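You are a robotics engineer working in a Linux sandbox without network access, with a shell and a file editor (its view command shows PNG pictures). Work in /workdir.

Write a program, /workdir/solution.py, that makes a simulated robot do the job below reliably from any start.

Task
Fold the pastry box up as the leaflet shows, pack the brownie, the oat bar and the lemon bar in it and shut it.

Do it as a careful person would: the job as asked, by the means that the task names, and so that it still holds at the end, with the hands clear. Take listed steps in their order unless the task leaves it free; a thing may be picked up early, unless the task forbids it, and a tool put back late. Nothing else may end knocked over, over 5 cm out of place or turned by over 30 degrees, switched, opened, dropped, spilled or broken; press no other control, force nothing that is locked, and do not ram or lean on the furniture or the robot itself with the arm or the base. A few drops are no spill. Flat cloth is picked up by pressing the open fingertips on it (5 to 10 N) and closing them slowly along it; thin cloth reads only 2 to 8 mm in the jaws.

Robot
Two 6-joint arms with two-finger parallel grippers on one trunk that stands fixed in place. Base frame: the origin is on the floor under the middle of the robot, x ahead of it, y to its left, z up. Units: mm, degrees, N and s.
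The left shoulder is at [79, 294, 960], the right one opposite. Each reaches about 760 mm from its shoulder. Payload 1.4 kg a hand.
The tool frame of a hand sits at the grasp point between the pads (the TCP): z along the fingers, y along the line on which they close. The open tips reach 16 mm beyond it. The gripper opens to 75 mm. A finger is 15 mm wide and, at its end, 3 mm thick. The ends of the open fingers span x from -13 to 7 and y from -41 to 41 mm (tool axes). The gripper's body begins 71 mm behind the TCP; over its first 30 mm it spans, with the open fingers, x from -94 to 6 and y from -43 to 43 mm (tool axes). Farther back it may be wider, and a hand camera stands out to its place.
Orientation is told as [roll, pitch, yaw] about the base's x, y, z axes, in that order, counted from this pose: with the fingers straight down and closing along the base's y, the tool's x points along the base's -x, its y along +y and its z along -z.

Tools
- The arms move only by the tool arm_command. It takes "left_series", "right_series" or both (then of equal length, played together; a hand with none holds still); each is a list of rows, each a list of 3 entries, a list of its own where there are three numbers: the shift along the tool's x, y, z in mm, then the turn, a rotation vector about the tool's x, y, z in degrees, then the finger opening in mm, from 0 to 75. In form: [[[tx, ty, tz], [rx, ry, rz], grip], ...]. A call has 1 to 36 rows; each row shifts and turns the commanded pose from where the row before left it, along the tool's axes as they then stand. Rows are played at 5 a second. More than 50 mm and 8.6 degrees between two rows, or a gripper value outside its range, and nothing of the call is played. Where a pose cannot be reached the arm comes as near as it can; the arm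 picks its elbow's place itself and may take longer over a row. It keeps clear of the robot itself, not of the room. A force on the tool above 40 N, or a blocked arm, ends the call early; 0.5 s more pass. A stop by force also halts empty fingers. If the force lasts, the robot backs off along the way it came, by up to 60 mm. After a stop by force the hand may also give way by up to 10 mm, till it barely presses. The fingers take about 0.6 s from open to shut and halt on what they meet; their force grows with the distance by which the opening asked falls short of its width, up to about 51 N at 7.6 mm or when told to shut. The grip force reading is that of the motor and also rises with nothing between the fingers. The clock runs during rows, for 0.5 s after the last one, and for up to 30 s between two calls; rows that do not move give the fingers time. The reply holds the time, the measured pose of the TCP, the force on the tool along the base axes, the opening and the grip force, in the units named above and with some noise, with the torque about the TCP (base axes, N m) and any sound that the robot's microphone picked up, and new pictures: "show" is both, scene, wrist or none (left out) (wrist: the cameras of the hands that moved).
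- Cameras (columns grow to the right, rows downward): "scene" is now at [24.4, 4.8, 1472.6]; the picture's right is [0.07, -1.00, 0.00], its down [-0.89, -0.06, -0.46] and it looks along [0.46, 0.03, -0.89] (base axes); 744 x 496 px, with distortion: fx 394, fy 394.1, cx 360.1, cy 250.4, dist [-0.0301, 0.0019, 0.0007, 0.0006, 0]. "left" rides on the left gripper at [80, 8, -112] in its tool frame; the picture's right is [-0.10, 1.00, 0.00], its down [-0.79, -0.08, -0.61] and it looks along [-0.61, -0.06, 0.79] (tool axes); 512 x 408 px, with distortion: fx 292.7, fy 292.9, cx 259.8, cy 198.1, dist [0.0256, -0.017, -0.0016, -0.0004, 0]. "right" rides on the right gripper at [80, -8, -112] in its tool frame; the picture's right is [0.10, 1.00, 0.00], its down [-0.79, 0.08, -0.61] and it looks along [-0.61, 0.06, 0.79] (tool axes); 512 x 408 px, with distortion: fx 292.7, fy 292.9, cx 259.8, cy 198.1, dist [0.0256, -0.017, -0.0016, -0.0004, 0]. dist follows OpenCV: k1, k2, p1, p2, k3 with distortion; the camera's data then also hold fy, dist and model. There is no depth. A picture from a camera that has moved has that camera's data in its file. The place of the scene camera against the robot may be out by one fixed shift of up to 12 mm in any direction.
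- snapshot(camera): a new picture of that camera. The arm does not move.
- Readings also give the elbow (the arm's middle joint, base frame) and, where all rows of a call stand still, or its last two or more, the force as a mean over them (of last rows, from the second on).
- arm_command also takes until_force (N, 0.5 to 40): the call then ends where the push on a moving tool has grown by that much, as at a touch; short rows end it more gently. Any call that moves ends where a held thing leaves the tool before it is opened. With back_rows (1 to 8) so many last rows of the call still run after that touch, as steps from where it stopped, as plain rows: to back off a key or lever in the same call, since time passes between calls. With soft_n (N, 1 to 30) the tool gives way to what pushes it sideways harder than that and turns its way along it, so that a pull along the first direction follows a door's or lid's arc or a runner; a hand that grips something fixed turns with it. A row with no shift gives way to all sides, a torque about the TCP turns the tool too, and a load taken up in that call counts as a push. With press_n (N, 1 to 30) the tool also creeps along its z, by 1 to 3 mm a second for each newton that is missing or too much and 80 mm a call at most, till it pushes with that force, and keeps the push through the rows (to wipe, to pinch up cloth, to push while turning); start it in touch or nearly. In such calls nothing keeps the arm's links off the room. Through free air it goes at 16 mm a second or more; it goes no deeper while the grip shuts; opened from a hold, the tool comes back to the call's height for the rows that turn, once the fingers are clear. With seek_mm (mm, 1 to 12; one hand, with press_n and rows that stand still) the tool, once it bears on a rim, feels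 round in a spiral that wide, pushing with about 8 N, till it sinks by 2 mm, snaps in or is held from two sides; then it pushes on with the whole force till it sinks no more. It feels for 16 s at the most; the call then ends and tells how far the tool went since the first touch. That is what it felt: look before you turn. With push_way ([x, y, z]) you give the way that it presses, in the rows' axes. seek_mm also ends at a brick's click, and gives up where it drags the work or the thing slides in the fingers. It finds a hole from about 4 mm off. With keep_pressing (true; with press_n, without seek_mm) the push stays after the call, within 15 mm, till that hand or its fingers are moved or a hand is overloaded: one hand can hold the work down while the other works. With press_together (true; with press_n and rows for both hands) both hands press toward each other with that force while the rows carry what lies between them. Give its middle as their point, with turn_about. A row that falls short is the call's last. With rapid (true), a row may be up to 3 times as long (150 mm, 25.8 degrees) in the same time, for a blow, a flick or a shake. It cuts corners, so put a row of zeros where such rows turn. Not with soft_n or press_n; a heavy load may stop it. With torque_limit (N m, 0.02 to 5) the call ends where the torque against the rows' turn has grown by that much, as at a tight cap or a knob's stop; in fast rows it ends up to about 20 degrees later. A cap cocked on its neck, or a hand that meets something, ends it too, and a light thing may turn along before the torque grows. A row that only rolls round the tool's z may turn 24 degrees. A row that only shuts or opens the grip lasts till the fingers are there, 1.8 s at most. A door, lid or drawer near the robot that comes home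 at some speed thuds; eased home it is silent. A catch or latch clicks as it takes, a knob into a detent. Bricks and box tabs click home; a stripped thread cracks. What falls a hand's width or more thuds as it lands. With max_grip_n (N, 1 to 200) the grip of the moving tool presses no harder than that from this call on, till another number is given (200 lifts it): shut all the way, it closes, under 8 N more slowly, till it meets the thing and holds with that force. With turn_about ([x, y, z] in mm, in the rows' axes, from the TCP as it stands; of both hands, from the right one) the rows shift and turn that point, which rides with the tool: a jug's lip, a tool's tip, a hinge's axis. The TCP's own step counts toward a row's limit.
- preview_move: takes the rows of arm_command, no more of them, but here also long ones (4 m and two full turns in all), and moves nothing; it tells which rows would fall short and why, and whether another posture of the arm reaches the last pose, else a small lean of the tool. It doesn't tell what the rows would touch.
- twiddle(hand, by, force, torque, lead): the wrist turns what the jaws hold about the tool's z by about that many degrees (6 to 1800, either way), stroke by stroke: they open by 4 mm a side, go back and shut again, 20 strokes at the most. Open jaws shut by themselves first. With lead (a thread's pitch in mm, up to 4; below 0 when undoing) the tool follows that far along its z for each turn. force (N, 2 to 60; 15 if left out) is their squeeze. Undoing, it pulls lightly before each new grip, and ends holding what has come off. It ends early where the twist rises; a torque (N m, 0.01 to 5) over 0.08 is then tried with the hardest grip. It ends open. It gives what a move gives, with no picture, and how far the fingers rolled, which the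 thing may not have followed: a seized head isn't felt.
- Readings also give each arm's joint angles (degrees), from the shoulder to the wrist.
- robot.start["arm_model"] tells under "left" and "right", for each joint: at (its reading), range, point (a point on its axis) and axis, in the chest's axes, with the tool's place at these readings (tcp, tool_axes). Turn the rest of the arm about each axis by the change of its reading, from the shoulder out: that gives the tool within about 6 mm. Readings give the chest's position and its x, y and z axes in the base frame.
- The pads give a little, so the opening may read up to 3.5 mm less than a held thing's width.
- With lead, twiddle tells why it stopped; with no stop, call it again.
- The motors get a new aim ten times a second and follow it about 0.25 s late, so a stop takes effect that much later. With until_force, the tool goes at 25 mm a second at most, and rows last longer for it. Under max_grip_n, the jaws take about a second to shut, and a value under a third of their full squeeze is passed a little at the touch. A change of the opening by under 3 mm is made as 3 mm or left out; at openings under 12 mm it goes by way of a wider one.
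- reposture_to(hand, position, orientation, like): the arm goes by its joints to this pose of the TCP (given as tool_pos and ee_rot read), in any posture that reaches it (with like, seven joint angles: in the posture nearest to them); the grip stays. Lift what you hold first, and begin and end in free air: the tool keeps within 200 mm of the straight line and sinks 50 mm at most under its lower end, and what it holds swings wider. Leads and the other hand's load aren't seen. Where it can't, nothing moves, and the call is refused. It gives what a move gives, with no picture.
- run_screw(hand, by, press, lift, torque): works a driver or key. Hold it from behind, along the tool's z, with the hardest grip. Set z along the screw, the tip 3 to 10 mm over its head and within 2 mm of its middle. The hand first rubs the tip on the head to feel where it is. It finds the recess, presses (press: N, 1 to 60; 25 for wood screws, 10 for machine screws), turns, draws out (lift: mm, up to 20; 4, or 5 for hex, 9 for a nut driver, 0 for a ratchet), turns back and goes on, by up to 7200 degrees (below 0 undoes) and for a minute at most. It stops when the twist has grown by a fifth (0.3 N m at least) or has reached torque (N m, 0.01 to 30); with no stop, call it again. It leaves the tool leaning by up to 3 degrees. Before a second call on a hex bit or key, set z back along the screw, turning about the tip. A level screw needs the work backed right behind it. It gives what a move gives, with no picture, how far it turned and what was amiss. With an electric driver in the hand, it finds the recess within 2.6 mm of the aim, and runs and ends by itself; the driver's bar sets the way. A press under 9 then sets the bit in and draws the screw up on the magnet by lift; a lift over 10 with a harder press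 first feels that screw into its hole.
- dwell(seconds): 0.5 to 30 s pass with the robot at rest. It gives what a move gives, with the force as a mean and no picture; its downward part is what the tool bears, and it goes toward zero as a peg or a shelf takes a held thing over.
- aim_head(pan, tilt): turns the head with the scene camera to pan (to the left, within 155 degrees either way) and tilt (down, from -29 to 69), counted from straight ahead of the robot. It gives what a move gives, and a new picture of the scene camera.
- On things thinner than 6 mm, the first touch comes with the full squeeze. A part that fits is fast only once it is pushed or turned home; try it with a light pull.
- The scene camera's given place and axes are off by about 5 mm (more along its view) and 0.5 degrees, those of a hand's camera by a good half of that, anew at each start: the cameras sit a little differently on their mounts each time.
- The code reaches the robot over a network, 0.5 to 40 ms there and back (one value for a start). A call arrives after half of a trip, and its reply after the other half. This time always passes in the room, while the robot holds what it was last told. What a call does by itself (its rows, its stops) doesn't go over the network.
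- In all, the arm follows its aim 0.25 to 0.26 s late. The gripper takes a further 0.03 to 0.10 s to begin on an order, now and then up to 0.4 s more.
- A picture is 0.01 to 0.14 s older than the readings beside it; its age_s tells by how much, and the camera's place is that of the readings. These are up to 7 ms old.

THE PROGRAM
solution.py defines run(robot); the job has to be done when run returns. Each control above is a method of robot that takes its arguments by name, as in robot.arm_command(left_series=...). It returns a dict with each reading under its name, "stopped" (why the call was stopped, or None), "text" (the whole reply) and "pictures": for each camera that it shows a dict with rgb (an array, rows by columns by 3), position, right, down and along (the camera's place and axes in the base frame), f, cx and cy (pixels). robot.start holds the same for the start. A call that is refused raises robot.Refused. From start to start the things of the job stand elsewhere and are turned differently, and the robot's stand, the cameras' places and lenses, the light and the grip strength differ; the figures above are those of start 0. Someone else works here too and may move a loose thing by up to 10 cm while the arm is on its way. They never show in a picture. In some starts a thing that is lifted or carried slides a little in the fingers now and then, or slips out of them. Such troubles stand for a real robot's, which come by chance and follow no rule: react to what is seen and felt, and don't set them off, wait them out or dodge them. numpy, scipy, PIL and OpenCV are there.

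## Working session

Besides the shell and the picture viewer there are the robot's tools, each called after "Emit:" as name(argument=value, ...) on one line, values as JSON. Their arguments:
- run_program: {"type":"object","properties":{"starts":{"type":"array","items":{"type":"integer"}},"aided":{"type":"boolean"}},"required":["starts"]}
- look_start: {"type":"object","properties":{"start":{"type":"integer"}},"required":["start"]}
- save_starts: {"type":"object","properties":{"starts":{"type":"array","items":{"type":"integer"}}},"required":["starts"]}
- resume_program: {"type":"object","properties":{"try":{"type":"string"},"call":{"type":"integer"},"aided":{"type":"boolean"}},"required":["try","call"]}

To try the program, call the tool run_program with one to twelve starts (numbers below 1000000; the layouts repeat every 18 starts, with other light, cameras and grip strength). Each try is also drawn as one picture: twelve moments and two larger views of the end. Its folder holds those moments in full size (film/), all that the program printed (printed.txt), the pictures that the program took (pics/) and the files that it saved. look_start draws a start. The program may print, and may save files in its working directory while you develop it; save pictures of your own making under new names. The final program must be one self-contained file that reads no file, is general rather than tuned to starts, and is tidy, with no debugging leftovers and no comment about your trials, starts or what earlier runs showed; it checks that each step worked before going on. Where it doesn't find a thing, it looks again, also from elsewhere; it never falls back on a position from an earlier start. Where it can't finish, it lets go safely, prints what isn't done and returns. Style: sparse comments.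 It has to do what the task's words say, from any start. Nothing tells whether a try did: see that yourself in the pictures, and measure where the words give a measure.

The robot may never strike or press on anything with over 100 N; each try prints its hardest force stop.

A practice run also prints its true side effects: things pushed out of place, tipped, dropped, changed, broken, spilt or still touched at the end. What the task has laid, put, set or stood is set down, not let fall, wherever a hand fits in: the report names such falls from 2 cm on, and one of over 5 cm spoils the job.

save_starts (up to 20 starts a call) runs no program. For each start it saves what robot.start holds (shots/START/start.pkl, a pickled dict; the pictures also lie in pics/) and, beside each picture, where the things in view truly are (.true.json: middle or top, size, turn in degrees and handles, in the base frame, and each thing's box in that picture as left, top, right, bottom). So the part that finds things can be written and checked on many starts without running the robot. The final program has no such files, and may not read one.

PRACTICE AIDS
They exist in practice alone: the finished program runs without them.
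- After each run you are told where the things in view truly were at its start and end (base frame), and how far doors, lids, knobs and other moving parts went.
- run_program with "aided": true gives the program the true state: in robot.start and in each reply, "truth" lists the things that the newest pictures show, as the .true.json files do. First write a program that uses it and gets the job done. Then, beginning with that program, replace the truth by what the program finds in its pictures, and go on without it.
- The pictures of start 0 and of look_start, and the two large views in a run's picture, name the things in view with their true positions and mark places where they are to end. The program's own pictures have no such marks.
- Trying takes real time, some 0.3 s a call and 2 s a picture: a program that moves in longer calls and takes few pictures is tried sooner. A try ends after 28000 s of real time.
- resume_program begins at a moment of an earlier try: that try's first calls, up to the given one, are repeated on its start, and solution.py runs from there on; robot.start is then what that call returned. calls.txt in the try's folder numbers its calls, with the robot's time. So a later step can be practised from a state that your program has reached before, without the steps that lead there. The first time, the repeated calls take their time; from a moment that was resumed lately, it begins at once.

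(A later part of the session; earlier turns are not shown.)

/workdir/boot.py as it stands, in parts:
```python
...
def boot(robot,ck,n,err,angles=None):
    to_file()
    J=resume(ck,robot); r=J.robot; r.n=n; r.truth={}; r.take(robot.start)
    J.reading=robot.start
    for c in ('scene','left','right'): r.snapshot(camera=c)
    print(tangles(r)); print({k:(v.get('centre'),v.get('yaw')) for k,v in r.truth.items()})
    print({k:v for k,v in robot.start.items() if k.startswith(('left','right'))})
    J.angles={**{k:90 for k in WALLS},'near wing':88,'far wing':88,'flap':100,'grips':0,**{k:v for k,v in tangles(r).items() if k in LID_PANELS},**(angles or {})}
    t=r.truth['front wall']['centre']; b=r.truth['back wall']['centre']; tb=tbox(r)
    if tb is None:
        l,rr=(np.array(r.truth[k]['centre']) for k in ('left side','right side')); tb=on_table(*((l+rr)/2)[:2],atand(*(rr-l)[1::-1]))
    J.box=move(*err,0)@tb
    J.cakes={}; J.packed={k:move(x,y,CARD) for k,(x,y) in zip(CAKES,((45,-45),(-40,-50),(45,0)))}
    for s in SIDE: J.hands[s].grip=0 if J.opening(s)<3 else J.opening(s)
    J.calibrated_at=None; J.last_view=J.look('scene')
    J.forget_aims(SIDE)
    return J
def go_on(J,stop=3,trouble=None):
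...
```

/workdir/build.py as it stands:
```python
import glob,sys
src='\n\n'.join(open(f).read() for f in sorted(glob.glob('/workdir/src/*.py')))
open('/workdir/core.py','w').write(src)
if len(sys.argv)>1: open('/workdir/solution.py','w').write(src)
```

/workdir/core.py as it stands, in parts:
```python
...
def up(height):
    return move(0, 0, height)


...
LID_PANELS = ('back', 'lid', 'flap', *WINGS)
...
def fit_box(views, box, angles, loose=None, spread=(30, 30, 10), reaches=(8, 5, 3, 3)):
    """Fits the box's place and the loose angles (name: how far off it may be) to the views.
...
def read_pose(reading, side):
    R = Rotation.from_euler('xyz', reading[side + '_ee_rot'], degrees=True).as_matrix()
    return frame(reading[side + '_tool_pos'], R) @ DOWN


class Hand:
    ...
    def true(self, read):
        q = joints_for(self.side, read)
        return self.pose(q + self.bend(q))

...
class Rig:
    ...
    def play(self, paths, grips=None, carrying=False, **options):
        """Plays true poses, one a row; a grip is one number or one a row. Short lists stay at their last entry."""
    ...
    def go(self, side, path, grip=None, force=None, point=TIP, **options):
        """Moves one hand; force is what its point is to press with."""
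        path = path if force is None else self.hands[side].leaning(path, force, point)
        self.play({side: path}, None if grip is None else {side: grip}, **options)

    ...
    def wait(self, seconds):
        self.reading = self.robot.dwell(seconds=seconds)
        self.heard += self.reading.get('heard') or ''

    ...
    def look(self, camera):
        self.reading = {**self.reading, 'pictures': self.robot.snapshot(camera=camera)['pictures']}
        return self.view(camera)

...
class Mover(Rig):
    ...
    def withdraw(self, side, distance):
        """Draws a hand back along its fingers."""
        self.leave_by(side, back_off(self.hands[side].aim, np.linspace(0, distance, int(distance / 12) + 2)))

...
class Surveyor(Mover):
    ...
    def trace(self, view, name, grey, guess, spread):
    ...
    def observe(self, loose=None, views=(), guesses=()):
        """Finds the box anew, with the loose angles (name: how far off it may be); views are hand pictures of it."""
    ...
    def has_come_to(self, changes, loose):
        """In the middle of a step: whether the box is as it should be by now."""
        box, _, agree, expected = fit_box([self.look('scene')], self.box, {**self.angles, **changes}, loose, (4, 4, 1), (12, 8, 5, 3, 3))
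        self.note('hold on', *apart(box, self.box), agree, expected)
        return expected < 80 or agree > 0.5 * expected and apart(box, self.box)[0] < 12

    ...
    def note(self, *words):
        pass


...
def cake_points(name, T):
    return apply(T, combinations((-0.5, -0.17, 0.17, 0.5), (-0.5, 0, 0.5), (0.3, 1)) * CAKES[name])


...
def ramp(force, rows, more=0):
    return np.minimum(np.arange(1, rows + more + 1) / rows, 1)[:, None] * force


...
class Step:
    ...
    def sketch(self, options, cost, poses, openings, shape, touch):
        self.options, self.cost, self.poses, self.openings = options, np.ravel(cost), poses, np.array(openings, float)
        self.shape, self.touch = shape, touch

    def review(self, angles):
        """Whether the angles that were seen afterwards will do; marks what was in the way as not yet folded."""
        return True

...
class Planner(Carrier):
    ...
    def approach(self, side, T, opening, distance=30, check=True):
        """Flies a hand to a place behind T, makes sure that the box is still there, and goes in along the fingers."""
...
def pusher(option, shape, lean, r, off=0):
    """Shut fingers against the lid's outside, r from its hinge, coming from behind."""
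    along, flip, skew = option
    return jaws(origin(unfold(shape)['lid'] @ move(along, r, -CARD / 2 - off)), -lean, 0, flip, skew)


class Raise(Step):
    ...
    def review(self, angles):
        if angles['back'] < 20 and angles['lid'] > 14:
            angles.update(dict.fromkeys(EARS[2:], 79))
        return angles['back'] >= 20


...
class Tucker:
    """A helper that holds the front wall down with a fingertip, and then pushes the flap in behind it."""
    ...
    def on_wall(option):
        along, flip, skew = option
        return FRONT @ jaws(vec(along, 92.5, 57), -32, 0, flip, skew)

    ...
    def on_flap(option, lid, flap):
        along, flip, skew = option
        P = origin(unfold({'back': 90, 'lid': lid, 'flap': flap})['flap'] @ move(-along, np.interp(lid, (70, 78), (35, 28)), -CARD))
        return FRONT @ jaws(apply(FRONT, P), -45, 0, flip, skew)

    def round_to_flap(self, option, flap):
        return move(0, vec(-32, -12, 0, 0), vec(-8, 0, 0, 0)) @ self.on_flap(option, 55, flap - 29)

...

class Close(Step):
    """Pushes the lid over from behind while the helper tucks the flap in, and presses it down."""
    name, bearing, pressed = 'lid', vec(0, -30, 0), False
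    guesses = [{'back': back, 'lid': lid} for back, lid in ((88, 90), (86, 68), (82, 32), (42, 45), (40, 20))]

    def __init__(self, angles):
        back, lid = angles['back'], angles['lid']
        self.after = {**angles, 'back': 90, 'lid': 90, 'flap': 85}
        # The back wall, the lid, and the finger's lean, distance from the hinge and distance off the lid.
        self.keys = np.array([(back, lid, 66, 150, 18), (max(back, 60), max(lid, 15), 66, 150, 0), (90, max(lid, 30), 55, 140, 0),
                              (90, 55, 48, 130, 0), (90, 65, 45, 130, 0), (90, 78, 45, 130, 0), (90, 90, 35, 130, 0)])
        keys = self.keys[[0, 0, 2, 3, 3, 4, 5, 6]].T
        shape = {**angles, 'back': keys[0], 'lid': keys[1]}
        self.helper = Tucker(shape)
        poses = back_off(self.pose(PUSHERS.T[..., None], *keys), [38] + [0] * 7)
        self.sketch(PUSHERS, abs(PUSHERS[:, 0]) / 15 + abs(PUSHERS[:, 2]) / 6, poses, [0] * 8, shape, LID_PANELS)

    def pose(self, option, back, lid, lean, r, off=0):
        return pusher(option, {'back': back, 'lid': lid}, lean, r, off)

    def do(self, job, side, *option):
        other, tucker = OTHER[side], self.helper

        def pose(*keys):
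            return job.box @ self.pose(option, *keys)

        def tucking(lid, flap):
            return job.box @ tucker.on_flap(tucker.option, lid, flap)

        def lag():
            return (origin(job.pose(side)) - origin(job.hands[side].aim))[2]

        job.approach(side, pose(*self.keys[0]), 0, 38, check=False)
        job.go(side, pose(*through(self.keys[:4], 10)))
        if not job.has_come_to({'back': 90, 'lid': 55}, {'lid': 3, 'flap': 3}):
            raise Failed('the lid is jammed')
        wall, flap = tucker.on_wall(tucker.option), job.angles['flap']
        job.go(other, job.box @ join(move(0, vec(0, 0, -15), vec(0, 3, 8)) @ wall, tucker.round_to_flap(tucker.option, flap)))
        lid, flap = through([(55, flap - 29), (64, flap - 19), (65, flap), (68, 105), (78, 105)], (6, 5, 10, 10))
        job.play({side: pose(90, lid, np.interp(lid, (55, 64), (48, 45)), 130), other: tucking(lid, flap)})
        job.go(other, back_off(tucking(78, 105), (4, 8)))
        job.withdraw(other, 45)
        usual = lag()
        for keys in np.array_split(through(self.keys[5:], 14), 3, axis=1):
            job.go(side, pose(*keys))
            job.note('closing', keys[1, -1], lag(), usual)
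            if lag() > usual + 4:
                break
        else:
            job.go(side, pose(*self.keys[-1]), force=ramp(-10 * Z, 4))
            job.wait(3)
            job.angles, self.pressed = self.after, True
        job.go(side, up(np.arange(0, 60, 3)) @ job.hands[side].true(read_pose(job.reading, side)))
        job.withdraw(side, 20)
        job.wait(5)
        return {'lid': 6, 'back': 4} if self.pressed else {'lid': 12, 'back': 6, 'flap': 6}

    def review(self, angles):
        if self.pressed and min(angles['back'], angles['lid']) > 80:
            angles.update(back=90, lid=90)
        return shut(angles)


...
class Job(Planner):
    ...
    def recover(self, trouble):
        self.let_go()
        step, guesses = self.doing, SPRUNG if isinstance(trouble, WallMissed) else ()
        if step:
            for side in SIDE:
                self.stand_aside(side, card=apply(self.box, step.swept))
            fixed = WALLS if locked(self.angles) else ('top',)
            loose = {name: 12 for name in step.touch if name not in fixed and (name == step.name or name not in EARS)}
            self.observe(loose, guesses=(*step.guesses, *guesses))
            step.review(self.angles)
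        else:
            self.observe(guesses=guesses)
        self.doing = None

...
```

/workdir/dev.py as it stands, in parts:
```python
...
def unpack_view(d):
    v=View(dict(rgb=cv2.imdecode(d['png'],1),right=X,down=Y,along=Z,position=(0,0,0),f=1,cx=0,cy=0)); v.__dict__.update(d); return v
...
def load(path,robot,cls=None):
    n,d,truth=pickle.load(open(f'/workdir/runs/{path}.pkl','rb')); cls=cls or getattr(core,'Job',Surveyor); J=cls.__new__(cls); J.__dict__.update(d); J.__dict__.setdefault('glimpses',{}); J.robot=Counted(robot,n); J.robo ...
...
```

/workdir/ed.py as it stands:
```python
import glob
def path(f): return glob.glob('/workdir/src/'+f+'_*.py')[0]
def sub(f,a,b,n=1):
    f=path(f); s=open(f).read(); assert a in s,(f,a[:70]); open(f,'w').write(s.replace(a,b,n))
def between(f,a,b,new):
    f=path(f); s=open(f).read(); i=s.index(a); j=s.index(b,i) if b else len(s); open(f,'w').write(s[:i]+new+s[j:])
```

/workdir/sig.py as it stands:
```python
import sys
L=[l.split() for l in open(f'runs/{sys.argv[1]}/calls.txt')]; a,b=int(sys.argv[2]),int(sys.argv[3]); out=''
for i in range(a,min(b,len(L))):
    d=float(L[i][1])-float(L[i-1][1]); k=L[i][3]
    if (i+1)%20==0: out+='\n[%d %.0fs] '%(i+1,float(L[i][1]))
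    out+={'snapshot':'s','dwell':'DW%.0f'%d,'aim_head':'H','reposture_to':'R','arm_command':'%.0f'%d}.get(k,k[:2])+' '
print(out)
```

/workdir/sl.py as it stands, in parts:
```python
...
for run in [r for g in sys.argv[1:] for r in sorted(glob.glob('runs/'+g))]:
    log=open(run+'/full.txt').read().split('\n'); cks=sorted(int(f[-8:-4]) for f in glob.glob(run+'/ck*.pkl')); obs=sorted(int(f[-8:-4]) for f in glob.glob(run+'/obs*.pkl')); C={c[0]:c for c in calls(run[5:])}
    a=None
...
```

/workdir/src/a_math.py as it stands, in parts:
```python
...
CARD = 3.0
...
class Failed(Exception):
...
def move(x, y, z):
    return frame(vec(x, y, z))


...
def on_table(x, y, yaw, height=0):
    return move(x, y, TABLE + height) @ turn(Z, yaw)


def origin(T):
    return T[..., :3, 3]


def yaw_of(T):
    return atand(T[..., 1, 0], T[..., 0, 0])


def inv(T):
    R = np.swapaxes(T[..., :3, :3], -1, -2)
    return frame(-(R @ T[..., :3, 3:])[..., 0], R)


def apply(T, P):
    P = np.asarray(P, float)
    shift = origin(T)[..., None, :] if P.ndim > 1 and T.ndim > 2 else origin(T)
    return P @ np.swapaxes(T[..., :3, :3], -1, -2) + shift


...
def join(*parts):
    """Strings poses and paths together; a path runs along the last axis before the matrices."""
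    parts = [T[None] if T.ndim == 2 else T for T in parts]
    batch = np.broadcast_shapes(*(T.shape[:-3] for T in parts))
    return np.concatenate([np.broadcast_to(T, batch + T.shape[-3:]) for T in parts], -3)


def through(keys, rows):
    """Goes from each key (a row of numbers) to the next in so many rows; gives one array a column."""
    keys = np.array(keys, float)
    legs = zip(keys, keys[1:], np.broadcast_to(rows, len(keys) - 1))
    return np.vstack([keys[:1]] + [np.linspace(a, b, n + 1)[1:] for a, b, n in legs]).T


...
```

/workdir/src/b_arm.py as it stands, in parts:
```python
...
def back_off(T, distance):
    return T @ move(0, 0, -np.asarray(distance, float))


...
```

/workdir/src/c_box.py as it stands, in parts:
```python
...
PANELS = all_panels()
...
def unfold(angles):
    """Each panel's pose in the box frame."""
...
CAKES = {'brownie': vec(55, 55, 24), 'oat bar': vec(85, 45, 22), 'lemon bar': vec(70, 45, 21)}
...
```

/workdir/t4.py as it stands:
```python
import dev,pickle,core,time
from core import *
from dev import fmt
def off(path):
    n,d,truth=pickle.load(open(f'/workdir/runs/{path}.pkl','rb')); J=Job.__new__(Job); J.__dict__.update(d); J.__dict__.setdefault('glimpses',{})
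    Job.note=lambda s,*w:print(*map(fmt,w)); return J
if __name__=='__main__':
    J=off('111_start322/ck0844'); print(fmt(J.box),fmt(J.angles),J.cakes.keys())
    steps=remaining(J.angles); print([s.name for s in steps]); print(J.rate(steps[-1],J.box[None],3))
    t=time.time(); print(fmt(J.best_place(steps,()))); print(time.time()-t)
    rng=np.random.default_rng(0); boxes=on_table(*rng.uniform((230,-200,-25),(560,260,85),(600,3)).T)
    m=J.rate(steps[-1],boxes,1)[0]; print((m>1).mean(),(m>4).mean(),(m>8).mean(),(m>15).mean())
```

```bash
cd /workdir && cat > e1.py <<'EOF'
from ed import *
between('k','class Close(Step):','    def review(self, angles):\n        if self.pressed','''class Close(Step):
    """Pushes the lid over from behind while the helper tucks the flap in, unless that is in already, and presses it down."""
    name, bearing, pressed = 'lid', vec(0, -30, 0), False
    guesses = [{'back': back, 'lid': lid} for back, lid in ((88, 90), (86, 74), (76, 54), (82, 32), (46, 46), (40, 20))]

    def __init__(self, angles):
        back, lid = min(angles['back'], 45), min(angles['lid'], 45)  # a lid that hangs by its wings may yet spring open
        tucked = angles['back'] + angles['lid'] > 160
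        self.after = {**angles, 'back': 90, 'lid': 90, 'flap': 85}
        # The back wall, the lid, and the finger's lean, distance from the hinge and distance off the lid.
        self.keys = np.array([(back, lid, 66, 150, 18), (60, max(lid, 15), 66, 150, 0), (90, max(lid, 30), 55, 140, 0),
                              (90, 55, 48, 130, 0), (90, 65, 45, 130, 0), (90, 78, 45, 130, 0), (90, 90, 35, 130, 0)], float)
        if tucked:
            self.keys[:5] = angles['back'], angles['lid'], 45, 130, 18
        keys = self.keys[[0, 0, 2, 3, 3, 4, 5, 6]].T
        shape = {**angles, 'back': keys[0], 'lid': keys[1]}
        self.helper = None if tucked else Tucker(shape)
        poses = back_off(self.pose(PUSHERS.T[..., None], *keys), [38] + [0] * 7)
        self.sketch(PUSHERS, abs(PUSHERS[:, 0]) / 15 + abs(PUSHERS[:, 2]) / 6, poses, [0] * 8, shape, LID_PANELS)

    def pose(self, option, back, lid, lean, r, off=0):
        return pusher(option, {'back': back, 'lid': lid}, lean, r, off)

    def tuck(self, job, side, pose):
        other, tucker = OTHER[side], self.helper

        def tucking(lid, flap):
            return job.box @ tucker.on_flap(tucker.option, lid, flap)

        job.go(side, pose(*through(self.keys[:4], 10)))
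        # A lid that has been down before gives more easily than its back wall.
        if not job.has_come_to(({'back': 90, 'lid': 55}, {'back': 84, 'lid': 64}), {'back': 2, 'lid': 3, 'flap': 3}):
            raise Failed('the lid is jammed')
        wall, flap = tucker.on_wall(tucker.option), job.angles['flap']
        job.go(other, job.box @ join(move(0, vec(0, 0, -15), vec(0, 3, 8)) @ wall, tucker.round_to_flap(tucker.option, flap)))
        lid, flap = through([(55, flap - 29), (64, flap - 19), (65, flap), (68, 105), (78, 105)], (6, 5, 10, 10))
        job.play({side: pose(90, lid, np.interp(lid, (55, 64), (48, 45)), 130), other: tucking(lid, flap)})
        job.go(other, back_off(tucking(78, 105), (4, 8)))
        job.withdraw(other, 45)

    def do(self, job, side, *option):
        def pose(*keys):
            return job.box @ self.pose(option, *keys)

        def lag():
            return (origin(job.pose(side)) - origin(job.hands[side].aim))[2]

        job.approach(side, pose(*self.keys[0]), 0, 38, check=False)
        if self.helper:
            self.tuck(job, side, pose)
        else:
            job.go(side, pose(*through(self.keys[4:6], 6)))
        most = lag() + 9 + 2 * min(job.setbacks, 3)
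        for keys in np.array_split(through(self.keys[5:], 14), 3, axis=1):
            job.go(side, pose(*keys))
            job.note('closing', keys[1, -1], lag(), most)
            if lag() > most:
                break
        else:
            job.go(side, pose(*self.keys[-1]), force=ramp(-10 * Z, 4))
            job.wait(3)
            job.angles, self.pressed = self.after, True
        job.go(side, up(np.arange(0, 60, 3)) @ job.hands[side].true(read_pose(job.reading, side)))
        job.withdraw(side, 20)
        job.wait(5)
        return {'lid': 6, 'back': 4} if self.pressed else {'lid': 12, 'back': 6, 'flap': 6}

''')
sub('l',"name not in EARS)}","name not in EARS + WINGS)}")
EOF
python3 e1.py; grep -n "has_come_to" src/*.py; grep -h "closing" runs/123_*/full.txt | awk '{printf "%s/%s/%s  ", $3,$4,$5} NR%3==0{print ""}'; grep -h "hold on" runs/123_*/full.txt runs/111_*/full.txt | awk '{printf "%s/%s ", $6,$7}'; sed -n '/^def fit_box/,/^def /p;/^def best_angles/,/^def /p' src/e_find.py; sed -n '/^def kept/,/^$/p' src/*.py
```

```text
src/g_survey.py:247:    def has_come_to(self, changes, loose):
src/k_lid.py:192:        if not job.has_come_to(({'back': 90, 'lid': 55}, {'back': 84, 'lid': 64}), {'back': 2, 'lid': 3, 'flap': 3}):
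81.4/5.0/4.3  85.7/4.9/4.3  90.0/5.0/4.3  
81.4/3.2/2.5  85.7/3.4/2.5  90.0/2.4/2.5  
81.4/0.9/-0.6  85.7/0.9/-0.6  90.0/0.7/-0.6  
81.4/-0.6/-1.1  85.7/-0.6/-1.1  90.0/-0.6/-1.1  
81.4/1.5/0.5  85.7/0.9/0.5  90.0/1.7/0.5  
81.4/0.6/-1.0  85.7/0.4/-1.0  90.0/-0.1/-1.0  
81.4/-0.8/-1.7  85.7/-1.3/-1.7  90.0/-1.0/-1.7  
81.4/3.5/3.3  85.7/3.6/3.3  90.0/4.3/3.3  
81.4/2.8/1.8  85.7/2.6/1.8  90.0/2.8/1.8  
81.4/0.0/-2.6  85.7/-0.9/-2.6  90.0/-0.7/-2.6  
81.4/2.5/2.8  85.7/2.6/2.8  90.0/2.4/2.8  
238/299 373/395 397/400 387/388 343/356 320/328 245/392 355/363 236/236 325/334 344/363 {lid=55.0/flap=76.3} {lid=54.1/flap=75.0} {lid=55.0/flap=75.1} {lid=55.6/flap=78.0} {lid=55.7/flap=75.7} {lid=55.2/flap=74.6} {lid=54.6/flap=75.6} {lid=54.1/flap=75.3} {lid=55.3/flap=70.4} {lid=56.1/flap=74.3} def fit_box(views, box, angles, loose=None, spread=(30, 30, 10), reaches=(8, 5, 3, 3)):
    """Fits the box's place and the loose angles (name: how far off it may be) to the views.

    Gives the pose, the angles, and how many of the outline's points agree and were to be seen.
    """
    loose = loose or {}

    def state(x):
        changed = {name: angles.get(name, 0) + d for name, d in zip(loose, x[3:])}
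        return move(x[0], x[1], 0) @ box @ turn(Z, x[2]), {**angles, **changed}

    def errors(x):
        pose, folds = state(x)
        return np.concatenate([m.errors(inv(pose) @ m.view.T, folds) / m.view.slop for m in matches])

    x = np.zeros(3 + len(loose))
    for reach in reaches:
        pose, folds = state(x)
        matches = [Match(v, inv(pose) @ v.T, folds, reach * v.slop) for v in views]
        x = solve(errors, np.r_[spread, list(loose.values())], reach / 4, x)
    return *state(x), int((abs(errors(x)) < 1.3).sum()), sum(m.expected for m in matches)


def best_angles(views, box, angles, name, spread):
def best_angles(views, box, angles, name, spread):
    """Sets one angle to what the views bear out most, within twice its spread."""
    def support(change):
        folds = {**angles, name: angles.get(name, 0) + change}
        matches = [Match(v, inv(box) @ v.T, folds, 4 * v.slop, names=with_children([name])) for v in views]
        errors = np.concatenate([m.errors(inv(box) @ m.view.T, folds) / m.view.slop for m in matches])
        return np.exp(-(errors / 2.5) ** 2).sum() - 0.3 * sum(m.expected for m in matches) - 3 * (change / spread) ** 2

    return {**angles, name: angles.get(name, 0) + max(np.arange(-2 * spread, 2 * spread + 1, 4), key=support)}


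def firm(angles):
def kept(angle):
    return max(0.63 * (angle - 11), 0)
```

```bash
cd /workdir && cat > e1.py <<'EOF'
from ed import *
between('g','    def has_come_to(','        self.note(\'hold on\'','''    def has_come_to(self, guesses, loose):
        """In the middle of a step: whether the box is in one of the ways in which it should be by now."""
        view = self.look('scene')
        fits = [fit_box([view], self.box, {**self.angles, **guess}, loose, (4, 4, 1), (12, 8, 5, 3, 3)) for guess in guesses]
        box, _, agree, expected = max(fits, key=lambda found: found[2])
''')
EOF
python3 e1.py && python3 build.py && sed -i "s/'flap':100/'flap':77.5/" boot.py && cat > solution.py <<'EOF'
import sys; sys.path.insert(0,'/workdir')
from boot import *
def run(robot):
    J=boot(robot,'125_start1049/ck0225',813,(11.5,0))
    trace(J,'left',*LID_PANELS)
    side='left'
    J.go(side, up(np.arange(0, 60, 3)) @ J.pose(side)); J.withdraw(side,20); J.wait(5)
    J.angles.update({'back':37,'lid':8,'flap':77.5,'near wing':88,'far wing':88})
    J.doing=step=Close(J.angles)
    J.observe({'lid': 12, 'back': 6, 'flap': 6},[J.look(side)],step.guesses)
    go_on(J,3,Failed('x'))
EOF
python3 sig.py 122_start1015 400 800
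```

```text
6 DW9 4 1 1 s 1 1 s 6 2 2 2 s 6 s s 3 2 
[420 976s] 4 DW8 3 1 1 s 1 1 1 7 2 s 7 2 2 s 4 s s 3 
[440 1022s] 2 4 DW8 4 1 1 s 1 1 1 3 3 s 8 2 s s 3 1 5 
[460 1071s] R 1 1 2 2 s 2 2 5 DW9 2 1 R 1 1 2 2 2 2 3 
[480 1109s] s 10 2 2 s 2 2 s s 9 5 2 R 2 1 1 4 4 4 4 
[500 1168s] 4 2 s 4 R 1 2 s 7 s s 3 4 2 1 s 3 s 6 s 
[520 1206s] s 3 2 2 4 3 2 8 2 DW9 4 1 s 1 2 3 1 2 s s 
[540 1267s] 7 s s 3 2 4 3 2 8 2 DW9 4 1 s 1 2 3 1 2 s 
[560 1319s] s 7 s s 3 2 4 4 2 8 2 DW8 4 1 s 1 2 1 2 s 
[580 1374s] s 10 s s 3 4 2 1 s s 27 s s 3 2 8 5 1 2 1 
[600 1445s] 1 4 s 8 2 2 s 7 s s 3 2 3 DW9 4 1 1 s 1 1 
[620 1492s] 1 7 4 s 34 s s 3 2 8 7 1 2 1 1 3 s 8 2 2 
[640 1576s] s 3 s s 3 2 3 DW8 3 1 1 s 1 1 1 3 4 s 7 s 
[660 1619s] s 3 2 4 3 2 8 2 DW8 4 1 s 1 2 1 3 s s 11 s 
[680 1680s] s 3 4 2 1 s 4 s 8 2 2 s 4 s s 3 2 3 DW8 3 
[700 1732s] 1 1 s 1 1 1 3 4 s 30 s s 3 2 8 6 1 2 1 1 
[720 1801s] 4 s 8 2 2 s 6 s s 3 2 3 DW8 4 1 1 s 1 1 1 
[740 1850s] 5 4 s 12 s s 3 2 6 1 2 2 1 2 s 7 s s 3 2 
[760 1899s] 2 4 4 2 8 2 DW8 4 1 s 1 2 1 1 2 s s 9 s s 
[780 1957s] 3 4 2 1 s 4 s 25 s s 3 2 6 1 2 1 1 4 s 8 
[800 2023s] 2 
```

Emit:
resume_program(try="124_start1049", call=813, aided=true)

```text
start 1049: the program ran to its end; ended at 2206 s after 109 calls; force stops 0; side effects: none; picture: runs/127_start1049/film.png
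truly, at the start (base frame, mm): pastry box middle [338.0, 203.0, 741.0], turned 52.0 degrees; brownie middle [517.0, -143.0, 752.0], turned 51.0 degrees; pastry box inside top [337.0, 204.0, 743.0], turned 52.0 degrees; oat bar middle [440.0, -74.0, 751.0], turned -170.0 degrees; lemon bar middle [626.0, 72.0, 750.0], turned 83.0 degrees; pastry box left front ear middle [362.0, 34.0, 741.0], turned to -0.0 degrees (shut 90.0, open 0.0); pastry box back wall middle [239.0, 279.0, 741.0], turned to -0.0 degrees (shut 90.0, open 0.0); pastry box right side middle [411.0, 297.0, 741.0], turned to 0.0 degrees (shut 90.0, open 0.0); pastry box left side middle [265.0, 108.0, 741.0], turned to 0.0 degrees (shut 90.0, open 0.0); pastry box front wall middle [436.0, 127.0, 741.0], turned to -0.0 degrees (shut 90.0, open 0.0); pastry box right back ear middle [313.0, 372.0, 741.0], turned to 0.0 degrees (shut 90.0, open 0.0); pastry box left back ear middle [168.0, 183.0, 741.0], turned to 0.0 degrees (shut 90.0, open 0.0); pastry box wall top middle [461.0, 108.0, 741.0], turned to -0.0 degrees (shut 90.0, open 0.0); pastry box right front ear middle [508.0, 222.0, 741.0], turned to -0.0 degrees (shut 90.0, open 0.0); pastry box inner wall middle [485.0, 90.0, 741.0], turned to -0.0 degrees (shut 90.0, open 0.0); box leaflet middle [546.0, 409.0, 873.0], turned -49.0 degrees
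truly, at the end (base frame, mm): pastry box lid flap middle [370.0, -122.0, 807.0], turned to 92.3 degrees (shut 90.0, open 0.0); pastry box wall top middle [372.0, -131.0, 797.0], turned to 89.8 degrees (shut 90.0, open 0.0); pastry box front wall middle [373.0, -135.0, 769.0], turned to 89.5 degrees (shut 90.0, open 0.0); pastry box lid middle [352.0, -30.0, 813.0], turned to 82.5 degrees (shut 90.0, open 0.0); pastry box right lid wing middle [438.0, -21.0, 793.0], turned to 91.3 degrees (shut 90.0, open 0.0); pastry box right side middle [444.0, -22.0, 769.0], turned to 89.9 degrees (shut 90.0, open 0.0); pastry box back wall middle [335.0, 57.0, 769.0], turned to 86.9 degrees (shut 90.0, open 0.0); box leaflet middle [546.0, 409.0, 873.0], turned -49.0 degrees
truly, parts that move: pastry box left front ear turns from 90 (shut) to 0 (open) degrees: -0 at the start, -0 to -0 on the way, -0 at the end; pastry box back wall turns from 90 (shut) to 0 (open) degrees: -0 at the start, -0 to 90.5 on the way, 86.9 at the end; pastry box right side turns from 90 (shut) to 0 (open) degrees: 0 at the start, 0 to 89.9 on the way, 89.9 at the end; pastry box left side turns from 90 (shut) to 0 (open) degrees: 0 at the start, 0 to 90.5 on the way, 90.5 at the end; pastry box front wall turns from 90 (shut) to 0 (open) degrees: -0 at the start, -0 to 90.5 on the way, 89.5 at the end; pastry box right back ear turns from 90 (shut) to 0 (open) degrees: 0 at the start, 0 to 89.5 on the way, 89.4 at the end; pastry box left back ear turns from 90 (shut) to 0 (open) degrees: 0 at the start, 0 to 89.5 on the way, 89.5 at the end; pastry box wall top turns from 90 (shut) to 0 (open) degrees: -0 at the start, -0 to 90.1 on the way, 89.8 at the end
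```

```bash
cd /workdir; cut -c1-200 runs/127_start1049/full.txt | sed 's/near wing/nw/g;s/far wing/fw/g;s/ o 0.0 g [0-9.]*//' | tail -n +4 | head -60
```

```text
   [820] back=86.5 lid=79.0 flap=89.9 nw=92.7 fw=nan tip [ -1.5 -32.7 141.6] [-0. -1. -2.]
   [822] back=86.5 lid=79.0 flap=89.9 nw=92.7 fw=nan tip [ -8.1 -20.  156.4] [ 1. -1.  0.]
   [826] back=86.5 lid=79.0 flap=89.9 nw=92.7 fw=nan tip [ -3.1 261.9 251.2] [-0.  0. -2.]
[828] observe (364.1 -9.2 0 y5.4) 550/621 back 37>86 (86) lid 8>79 (79) flap 78>80 (90) err [10.1 -1.2 -0.6]
   [829] back=86.5 lid=79.0 flap=89.9 nw=92.7 fw=nan tip [ -3.2 262.3 251.7] [-1. -0. -0.]
[831] observe (364.4 -9.0 0 y5.5) 393/462 back 86>86 (86) lid 79>79 (79) flap 80>80 (90) err [10.4 -1.  -0.5]
  off: {'flap': '80/90'}
[831] Close lid left [ 0. -1.  0.] 25.0
   [832] back=86.5 lid=79.0 flap=89.9 nw=92.7 fw=nan tip [ -2.1   7.1 134.6] [-2.  2.  0.]
   [834] back=86.5 lid=79.0 flap=89.9 nw=92.7 fw=nan tip [ -1.2 -19.2 108.8] [-1.  2.  1.]
   [836] back=90.4 lid=75.1 flap=94.7 nw=92.7 fw=nan tip [ -1.  -32.7  92.7] [1. 2. 6.]
   [838] back=90.4 lid=75.1 flap=94.7 nw=92.7 fw=nan tip [ -0.9 -39.2  91.2] [-1.  4.  8.]
[839] closing 81.4 13.0 16.2
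   [840] back=90.5 lid=75.1 flap=94.7 nw=92.7 fw=nan tip [ -0.8 -45.6  89.8] [-2.  8. 16.]
[841] closing 85.7 20.8 16.2
   [842] back=83.7 lid=63.3 flap=79.5 nw=92.7 fw=nan tip [ -0.5 -46.5 146.2] [ 1. -0. -2.]
   [844] back=82.0 lid=58.0 flap=79.5 nw=92.7 fw=nan tip [  0.9 -33.7 162.1] [ 3. -2. -1.]
   [848] back=51.5 lid=49.6 flap=79.5 nw=92.6 fw=91.7 tip [-45.  174.  190.3] [2. 0. 1.]
[850] observe (367.1 -24.8 0 y5.4) 404/495 back 86>53 (52) lid 79>48 (50) flap 80>81 (80) err [10.1  0.2 -0.6]
[850] gone oat bar (325.8 -67.3 3 y25.3) 0.3 0.9
[850] gone lemon bar (405.3 -8.8 3 y8.1) 0.2 1.0
[850] cake oat bar (340.2 -50.5 0 y7.0) 0.7 1.0 true [315. -51.] 6.0
[850] cake lemon bar (401.3 16.3 0 y1.7) 0.6 0.9 true [391.  19.] -174.0
[850] TROUBLE the lid did not stay
[851] observe (367.3 -24.8 0 y5.3) 405/477 back 53>53 (52) lid 48>48 (50) flap 81>83 (80) err [10.3  0.2 -0.7]
[851] gone lemon bar (406.1 -9.4 3 y7.7) 0.2 1.0
[851] cake lemon bar (401.5 16.3 0 y1.6) 0.6 0.9 true [391.  19.] -174.0
[851] Close lid left [ 0. -1.  0.] 24.1
   [852] back=51.5 lid=49.6 flap=79.5 nw=92.6 fw=91.7 tip [-46.9 190.  190.3] [-0.  1.  0.]
   [856] back=51.5 lid=49.6 flap=79.5 nw=92.6 fw=91.7 tip [-46.9 190.  190.4] [ 1. -1.  1.]
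   [858] back=nan lid=49.6 flap=79.5 nw=92.6 fw=91.7 tip [-46.9 190.  190.4] [0. 1. 0.]
   [860] back=51.4 lid=49.6 flap=79.5 nw=92.6 fw=91.7 tip [  0.6 188.9 206.3] [-2. -2. -0.]
   [862] back=51.4 lid=49.6 flap=79.5 nw=92.6 fw=91.7 tip [  0.4 155.4 192.2] [-0.  0.  1.]
   [864] back=83.6 lid=63.0 flap=79.3 nw=91.2 fw=89.8 tip [ -0.6 -10.5 135.5] [-2.  3.  0.]
[866] hold on 1.7 0.4 155 314
[866] TROUBLE the lid is jammed
   [867] back=83.6 lid=63.1 flap=79.3 nw=91.2 fw=89.8 tip [ -0.7 -11.3 136. ] [-1.  0. -2.]
   [869] back=83.6 lid=63.1 flap=79.3 nw=91.2 fw=89.8 tip [ -0.7 -11.3 136. ] [-0. -0.  1.]
   [871] back=72.3 lid=55.0 flap=79.3 nw=91.2 fw=89.8 tip [ -0.3  29.4 171.1] [ 1. -2. -2.]
   [873] back=72.2 lid=55.0 flap=79.3 nw=91.2 fw=89.8 tip [ -0.3  29.4 171.1] [-0. -0. -1.]
   [875] back=72.2 lid=55.0 flap=79.3 nw=91.2 fw=89.8 tip [ -0.3  29.4 171.1] [ 1. -0. -1.]
   [877] back=72.2 lid=55.0 flap=79.3 nw=91.2 fw=89.8 tip [ -0.3  29.4 171.2] [ 1. -0.  0.]
   [879] back=50.1 lid=48.8 flap=79.3 nw=91.2 fw=89.8 tip [-23.1 229.5 189.6] [-0. -1.  0.]
   [881] back=50.1 lid=48.8 flap=79.3 nw=91.2 fw=89.8 tip [-23.1 229.5 189.5] [-1.  0.  0.]
[883] observe (360.5 -24.2 0 y9.0) 392/482 back 53>51 (50) lid 48>48 (49) flap 83>89 (79) err [10.5 -0.2  0. ]
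  off: {'flap': '89/79'}
[883] Close lid left [  0.  -1. -12.] 24.0
   [884] back=50.1 lid=48.8 flap=79.3 nw=91.2 fw=89.8 tip [ -1.7 229.  189.3] [0. 0. 0.]
   [888] back=nan lid=48.8 flap=79.3 nw=91.2 fw=89.8 tip [ -1.7 229.1 189.3] [-1. -0.  0.]
   [890] back=nan lid=48.8 flap=79.3 nw=91.2 fw=89.8 tip [ -1.7 229.1 189.3] [-0.  0. -0.]
   [892] back=50.1 lid=48.8 flap=79.3 nw=91.2 fw=89.8 tip [ -7.  188.3 205. ] [ 2. -1. -1.]
   [894] back=50.1 lid=48.7 flap=79.3 nw=91.2 fw=89.8 tip [ -2.  154.4 191.2] [ 2.  1. -1.]
   [896] back=83.7 lid=63.5 flap=79.2 nw=93.2 fw=91.6 tip [ -0.  -11.6 135.8] [-1.  0.  1.]
[898] hold on 3.8 0.3 207 316
   [899] back=83.8 lid=63.8 flap=79.2 nw=92.8 fw=91.6 tip [  0.  -11.6 135.7] [-1.  1.  1.]
   [901] back=86.9 lid=82.8 flap=93.2 nw=92.4 fw=91.3 tip [ -1.  -32.2  87.1] [-2.  2.  1.]
   [903] back=86.9 lid=82.8 flap=92.3 nw=92.4 fw=91.3 tip [ -1.  -32.2  87.1] [-2.  1.  1.]
   [905] back=86.9 lid=82.8 flap=92.3 nw=92.4 fw=91.3 tip [ -1.  -32.3  87.1] [-1.  2.  1.]
   [907] back=87.4 lid=84.0 flap=92.5 nw=92.4 fw=91.3 tip [ -1.1 -34.5  81.9] [-2.  3.  4.]
[908] closing 81.4 4.2 14.9
```

```bash
cd /workdir && cut -c1-200 runs/127_start1049/full.txt | sed 's/near wing/nw/g;s/far wing/fw/g;s/ o 0.0 g [0-9.]*//' | tail -n +64; ls runs/127_start1049/pics/*.png | tail -12
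```

```text
   [909] back=87.9 lid=83.7 flap=93.0 nw=92.2 fw=91.3 tip [  0.6 -41.9  80.4] [-2.  4.  8.]
[910] closing 85.7 11.9 14.9
   [911] back=88.7 lid=82.9 flap=93.9 nw=92.1 fw=91.3 tip [  3.  -50.8  78.8] [-2.  6. 13.]
[912] closing 90.0 19.7 14.9
   [913] back=86.9 lid=82.5 flap=92.3 nw=92.2 fw=91.3 tip [  2.4 -53.5 135.7] [ 0.  0. -2.]
   [915] back=86.9 lid=82.5 flap=92.3 nw=92.2 fw=91.3 tip [  0.  -41.6 151.2] [ 2. -2. -0.]
   [919] back=86.9 lid=82.5 flap=92.3 nw=92.2 fw=91.3 tip [-30.5 188.8 190.7] [ 0.  0. -0.]
[921] observe (363.2 -36.1 0 y10.9) 509/604 back 51>92 (87) lid 48>77 (82) flap 89>78 (92) err [ 9.2  3.9 -0.1]
[921] TROUBLE the lid did not stay
GAVE UP enough
final {'front': 90, 'top': 90, 'inner': 89, 'back': 87, 'lid': 82, 'flap': 92, 'near side': 90, 'near back ear': 90, 'nw': 92, 'far side': 90, 'far back ear': 90, 'fw': 91}
runs/127_start1049/pics/969_scene.png
runs/127_start1049/pics/971_scene.png
runs/127_start1049/pics/973_scene.png
runs/127_start1049/pics/975_scene.png
runs/127_start1049/pics/977_scene.png
runs/127_start1049/pics/979_scene.png
runs/127_start1049/pics/981_scene.png
runs/127_start1049/pics/983_scene.png
runs/127_start1049/pics/985_left.png
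runs/127_start1049/pics/987_scene.png
runs/127_start1049/pics/988_scene.png
runs/127_start1049/pics/989_scene.png
```

```bash
cd /workdir && grep -n "^CAKES\|^HARD_CAKE\|^CARD\|CARD *[,=]" src/a_math.py src/b_arm.py src/c_box.py | head; cat > t9.py <<'EOF'
import dev,pickle,sys,glob,random
from core import *
from dev import unpack_view,fmt
from t4 import off
def ext(name,T): P=cake_points(name,T); return abs(P[:,0]).max(),P[:,1].min(),P[:,1].max()
B=on_table(354,-8,6); T=inv(B)@on_table(313,-35,6); print('1049 oat',ext('oat bar',T))
W=apply(unfold({'back':88.7,'lid':82.9,'near wing':92.4})['near wing'],PANELS['near wing'].outline+Z*CARD/2); print(W.round(1))
for run in sorted(glob.glob('runs/123_*'))+sorted(glob.glob('runs/111_*'))+sorted(glob.glob('runs/110_*')):
    for f in sorted(glob.glob(run+'/ck*.pkl'))[-6:]:
        n,d,truth=pickle.load(open(f,'rb'))
        if len(d['packed'])==3:
            J=off(f[5:-4]); v=unpack_view(J.last_view)
            t=truth['pastry box']; B=on_table(*t['centre'][:2],t['yaw']); out=''
            for name in CAKES:
                t=truth[name]; T=inv(B)@on_table(*t['centre'][:2],t['yaw']); P=d['packed'][name]
                S,shown,seen=J.trace(v,name,J.greys['scene'],J.box@P,(5,5,10)); S=inv(J.box)@S
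                out+=' | %s %3.0f %3.0f y%3.0f e %4.1f %4.1f s %4.1f %4.1f %.1f X%.0f'%(name[0],*origin(P)[:2],yaw_of(P)%180,*(origin(T)-origin(P))[:2],*(origin(S)-origin(T))[:2],seen,ext(name,T)[0])
            print(f[9:-4].replace('start',''),out,flush=True); break
EOF
OMP_NUM_THREADS=1 timeout 500 python3 t9.py
```

```text
src/a_math.py:16:CARD = 3.0
src/c_box.py:161:CAKES = {'brownie': vec(55, 55, 24), 'oat bar': vec(85, 45, 22), 'lemon bar': vec(70, 45, 21)}
src/c_box.py:162:HARD_CAKE = 'oat bar'
1049 oat (np.float64(86.0976662183258), np.float64(-45.06642418096958), np.float64(-0.06642418096958735))
[[-85.3 -76.6  82.5]
 [-83.3 -65.4  33. ]
 [-83.3  34.1  18.3]
 [-83.8  57.6  26.2]
 [-84.3  76.4  35.7]
 [-84.8  87.9  46.3]
 [-85.3  94.9  57.2]]
1013/ck0935  | b -49  37 y 90 e -2.1 -0.4 s -0.6  1.2 0.9 X79 | o  34 -37 y  0 e -4.9  0.8 s  1.3 -0.3 1.0 X71 | l  34  40 y180 e -0.0  3.4 s  0.4  0.0 1.0 X69
1015/ck0667  | b -49  37 y  0 e -1.4  0.2 s  1.2 -3.0 0.8 X77 | o  34 -37 y  0 e -1.8  0.9 s -0.7 -5.5 0.7 X74 | l  41  40 y  0 e -0.7  0.7 s -1.5  0.2 1.0 X75
1020/ck0748  | b -48 -33 y180 e -3.2 -0.9 s -0.2 -0.7 0.8 X80 | o  34  40 y  0 e -6.9 -0.3 s  2.4  0.3 1.0 X70 | l  41 -37 y  0 e -2.0  0.5 s  0.3 -0.6 1.0 X74
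1022/ck0915  | b  48 -33 y  0 e -6.6  0.1 s  7.5 -2.6 1.0 X69 | o -33 -37 y  0 e -3.2 -1.9 s  6.5 -0.2 1.0 X80 | l -41  40 y  0 e -3.7  2.6 s  2.8 -1.3 1.0 X80
1023/ck0635  | b -32  52 y 90 e -0.2 -9.9 s -0.7  0.4 0.8 X60 | o  33 -37 y  0 e -2.4 -3.2 s  0.3 -2.1 0.9 X74 | l  41  40 y  0 e -6.2 -2.5 s  1.4  0.9 1.0 X70
1024/ck0931  | b -32  53 y  0 e  1.0  4.2 s -0.2  0.3 1.0 X59 | o -34 -37 y  0 e -5.2 -3.1 s  1.7 -0.3 0.9 X81 | l  34  23 y180 e  0.7  0.1 s  0.7  0.4 1.0 X70
1025/ck0768  | b  48 -33 y  0 e  0.7  0.7 s  6.2 -3.3 1.0 X77 | o  28  49 y  0 e -4.8  1.8 s  2.1  0.1 1.0 X66 | l -36 -33 y 90 e  2.0 -2.7 s -0.1  0.3 1.0 X56
1027/ck0854  | b -48 -33 y  0 e -4.4 -0.2 s  0.8 -2.9 0.9 X81 | o  34  40 y  0 e  0.8  3.5 s  0.4 -0.9 1.0 X77 | l  36 -33 y 90 e -1.4  4.8 s  1.6 -0.8 1.0 X57
1028/ck0958  | b  48  37 y180 e -7.7  1.0 s  5.8 -0.1 0.5 X68 | o  34 -37 y  0 e -3.6  0.1 s  1.9  2.8 1.0 X72 | l -41  40 y180 e -1.9  1.7 s  1.9  0.3 0.4 X78
1031/ck0922  | b -49  37 y 90 e -3.1  3.3 s  0.0 -0.1 0.8 X79 | o  34 -37 y180 e -6.1  2.9 s  1.0 -0.7 1.0 X70 | l  34  40 y  0 e -0.4  2.3 s  0.9 -0.9 1.0 X69
1033/ck0780  | b -48  37 y  0 e -2.4  0.6 s -0.7 -1.6 0.9 X78 | o  34 -37 y  0 e -5.4 -2.7 s  1.3 -0.9 1.0 X71 | l  36  45 y 90 e  0.4  1.1 s -0.3 -0.2 1.0 X59
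306/ck0938  | b -48 -33 y 90 e -4.3  0.5 s  0.9 -0.6 0.8 X80 | o  33 -37 y  0 e -4.3  2.3 s  2.7 -1.4 1.0 X72 | l -41  40 y  0 e -2.9  1.0 s  3.0  0.5 0.9 X79
307/ck0783  | b -32  53 y 90 e -1.3 -5.2 s  0.2 -0.8 1.0 X61 | o  33 -28 y180 e  0.2  2.4 s  0.6 -1.1 1.0 X77 | l  41  40 y180 e -5.5  0.7 s  0.6 -0.9 1.0 X70
310/ck0857  | b  48 -33 y180 e -5.6  1.2 s  7.1 -3.4 1.0 X70 | o -33 -37 y  0 e -2.9  1.6 s  2.4 -1.2 0.9 X79 | l -41  40 y180 e  0.7  1.4 s  2.5 -1.1 1.0 X75
312/ck0905  | b -48 -33 y180 e  0.7  2.5 s -1.6 -0.8 0.8 X75 | o  34  40 y  0 e -5.3  0.1 s  1.0  1.0 1.0 X71 | l  41 -37 y  0 e -2.7  0.9 s  0.2  0.8 1.0 X73
313/ck0727  | b -48  37 y180 e -3.6 -0.3 s -1.0 -2.0 0.9 X80 | o  34 -37 y180 e -2.5  2.1 s -0.2 -1.2 1.0 X74 | l  36  45 y 90 e -1.1  2.4 s -0.2 -1.2 1.0 X57
316/ck0731  | b -48 -25 y 90 e -0.8  5.3 s -1.2 -2.6 0.9 X77 | o  34  40 y180 e -4.1  3.5 s -0.1 -1.2 1.0 X72 | l  41 -37 y  0 e -0.1  3.4 s  0.7 -1.3 1.0 X76
319/ck0934  | b -48 -33 y180 e  0.5 -2.5 s  0.0 -2.7 0.8 X76 | o  33  40 y  0 e -1.7 -1.1 s  0.2  0.2 1.0 X75 | l  41 -37 y180 e -10.8  9.5 s  2.1 -1.1 1.0 X65
322/ck1005  | b -30 -17 y179 e -6.3  1.4 s  4.9 -0.1 1.0 X64 | o -34 -37 y  0 e -9.7 -28.6 s  6.0  9.1 0.9 X86 | l  41  40 y  0 e  1.6 -89.1 s -1.6 86.8 1.0 X84
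330/ck0921  | b -49 -25 y  0 e -5.9  0.1 s  0.3  0.7 0.9 X82 | o  36  38 y 90 e -2.5  3.9 s  1.5  1.2 1.0 X56 | l -36  45 y 90 e -2.7  1.4 s  2.6  0.9 1.0 X61Traceback (most recent call last):
  File "/workdir/t9.py", line 16, in <module>
    S,shown,seen=J.trace(v,name,J.greys['scene'],J.box@P,(5,5,10)); S=inv(J.box)@S
                                ^^^^^^^
AttributeError: 'Job' object has no attribute 'greys'. Did you mean: 'grey'?
```

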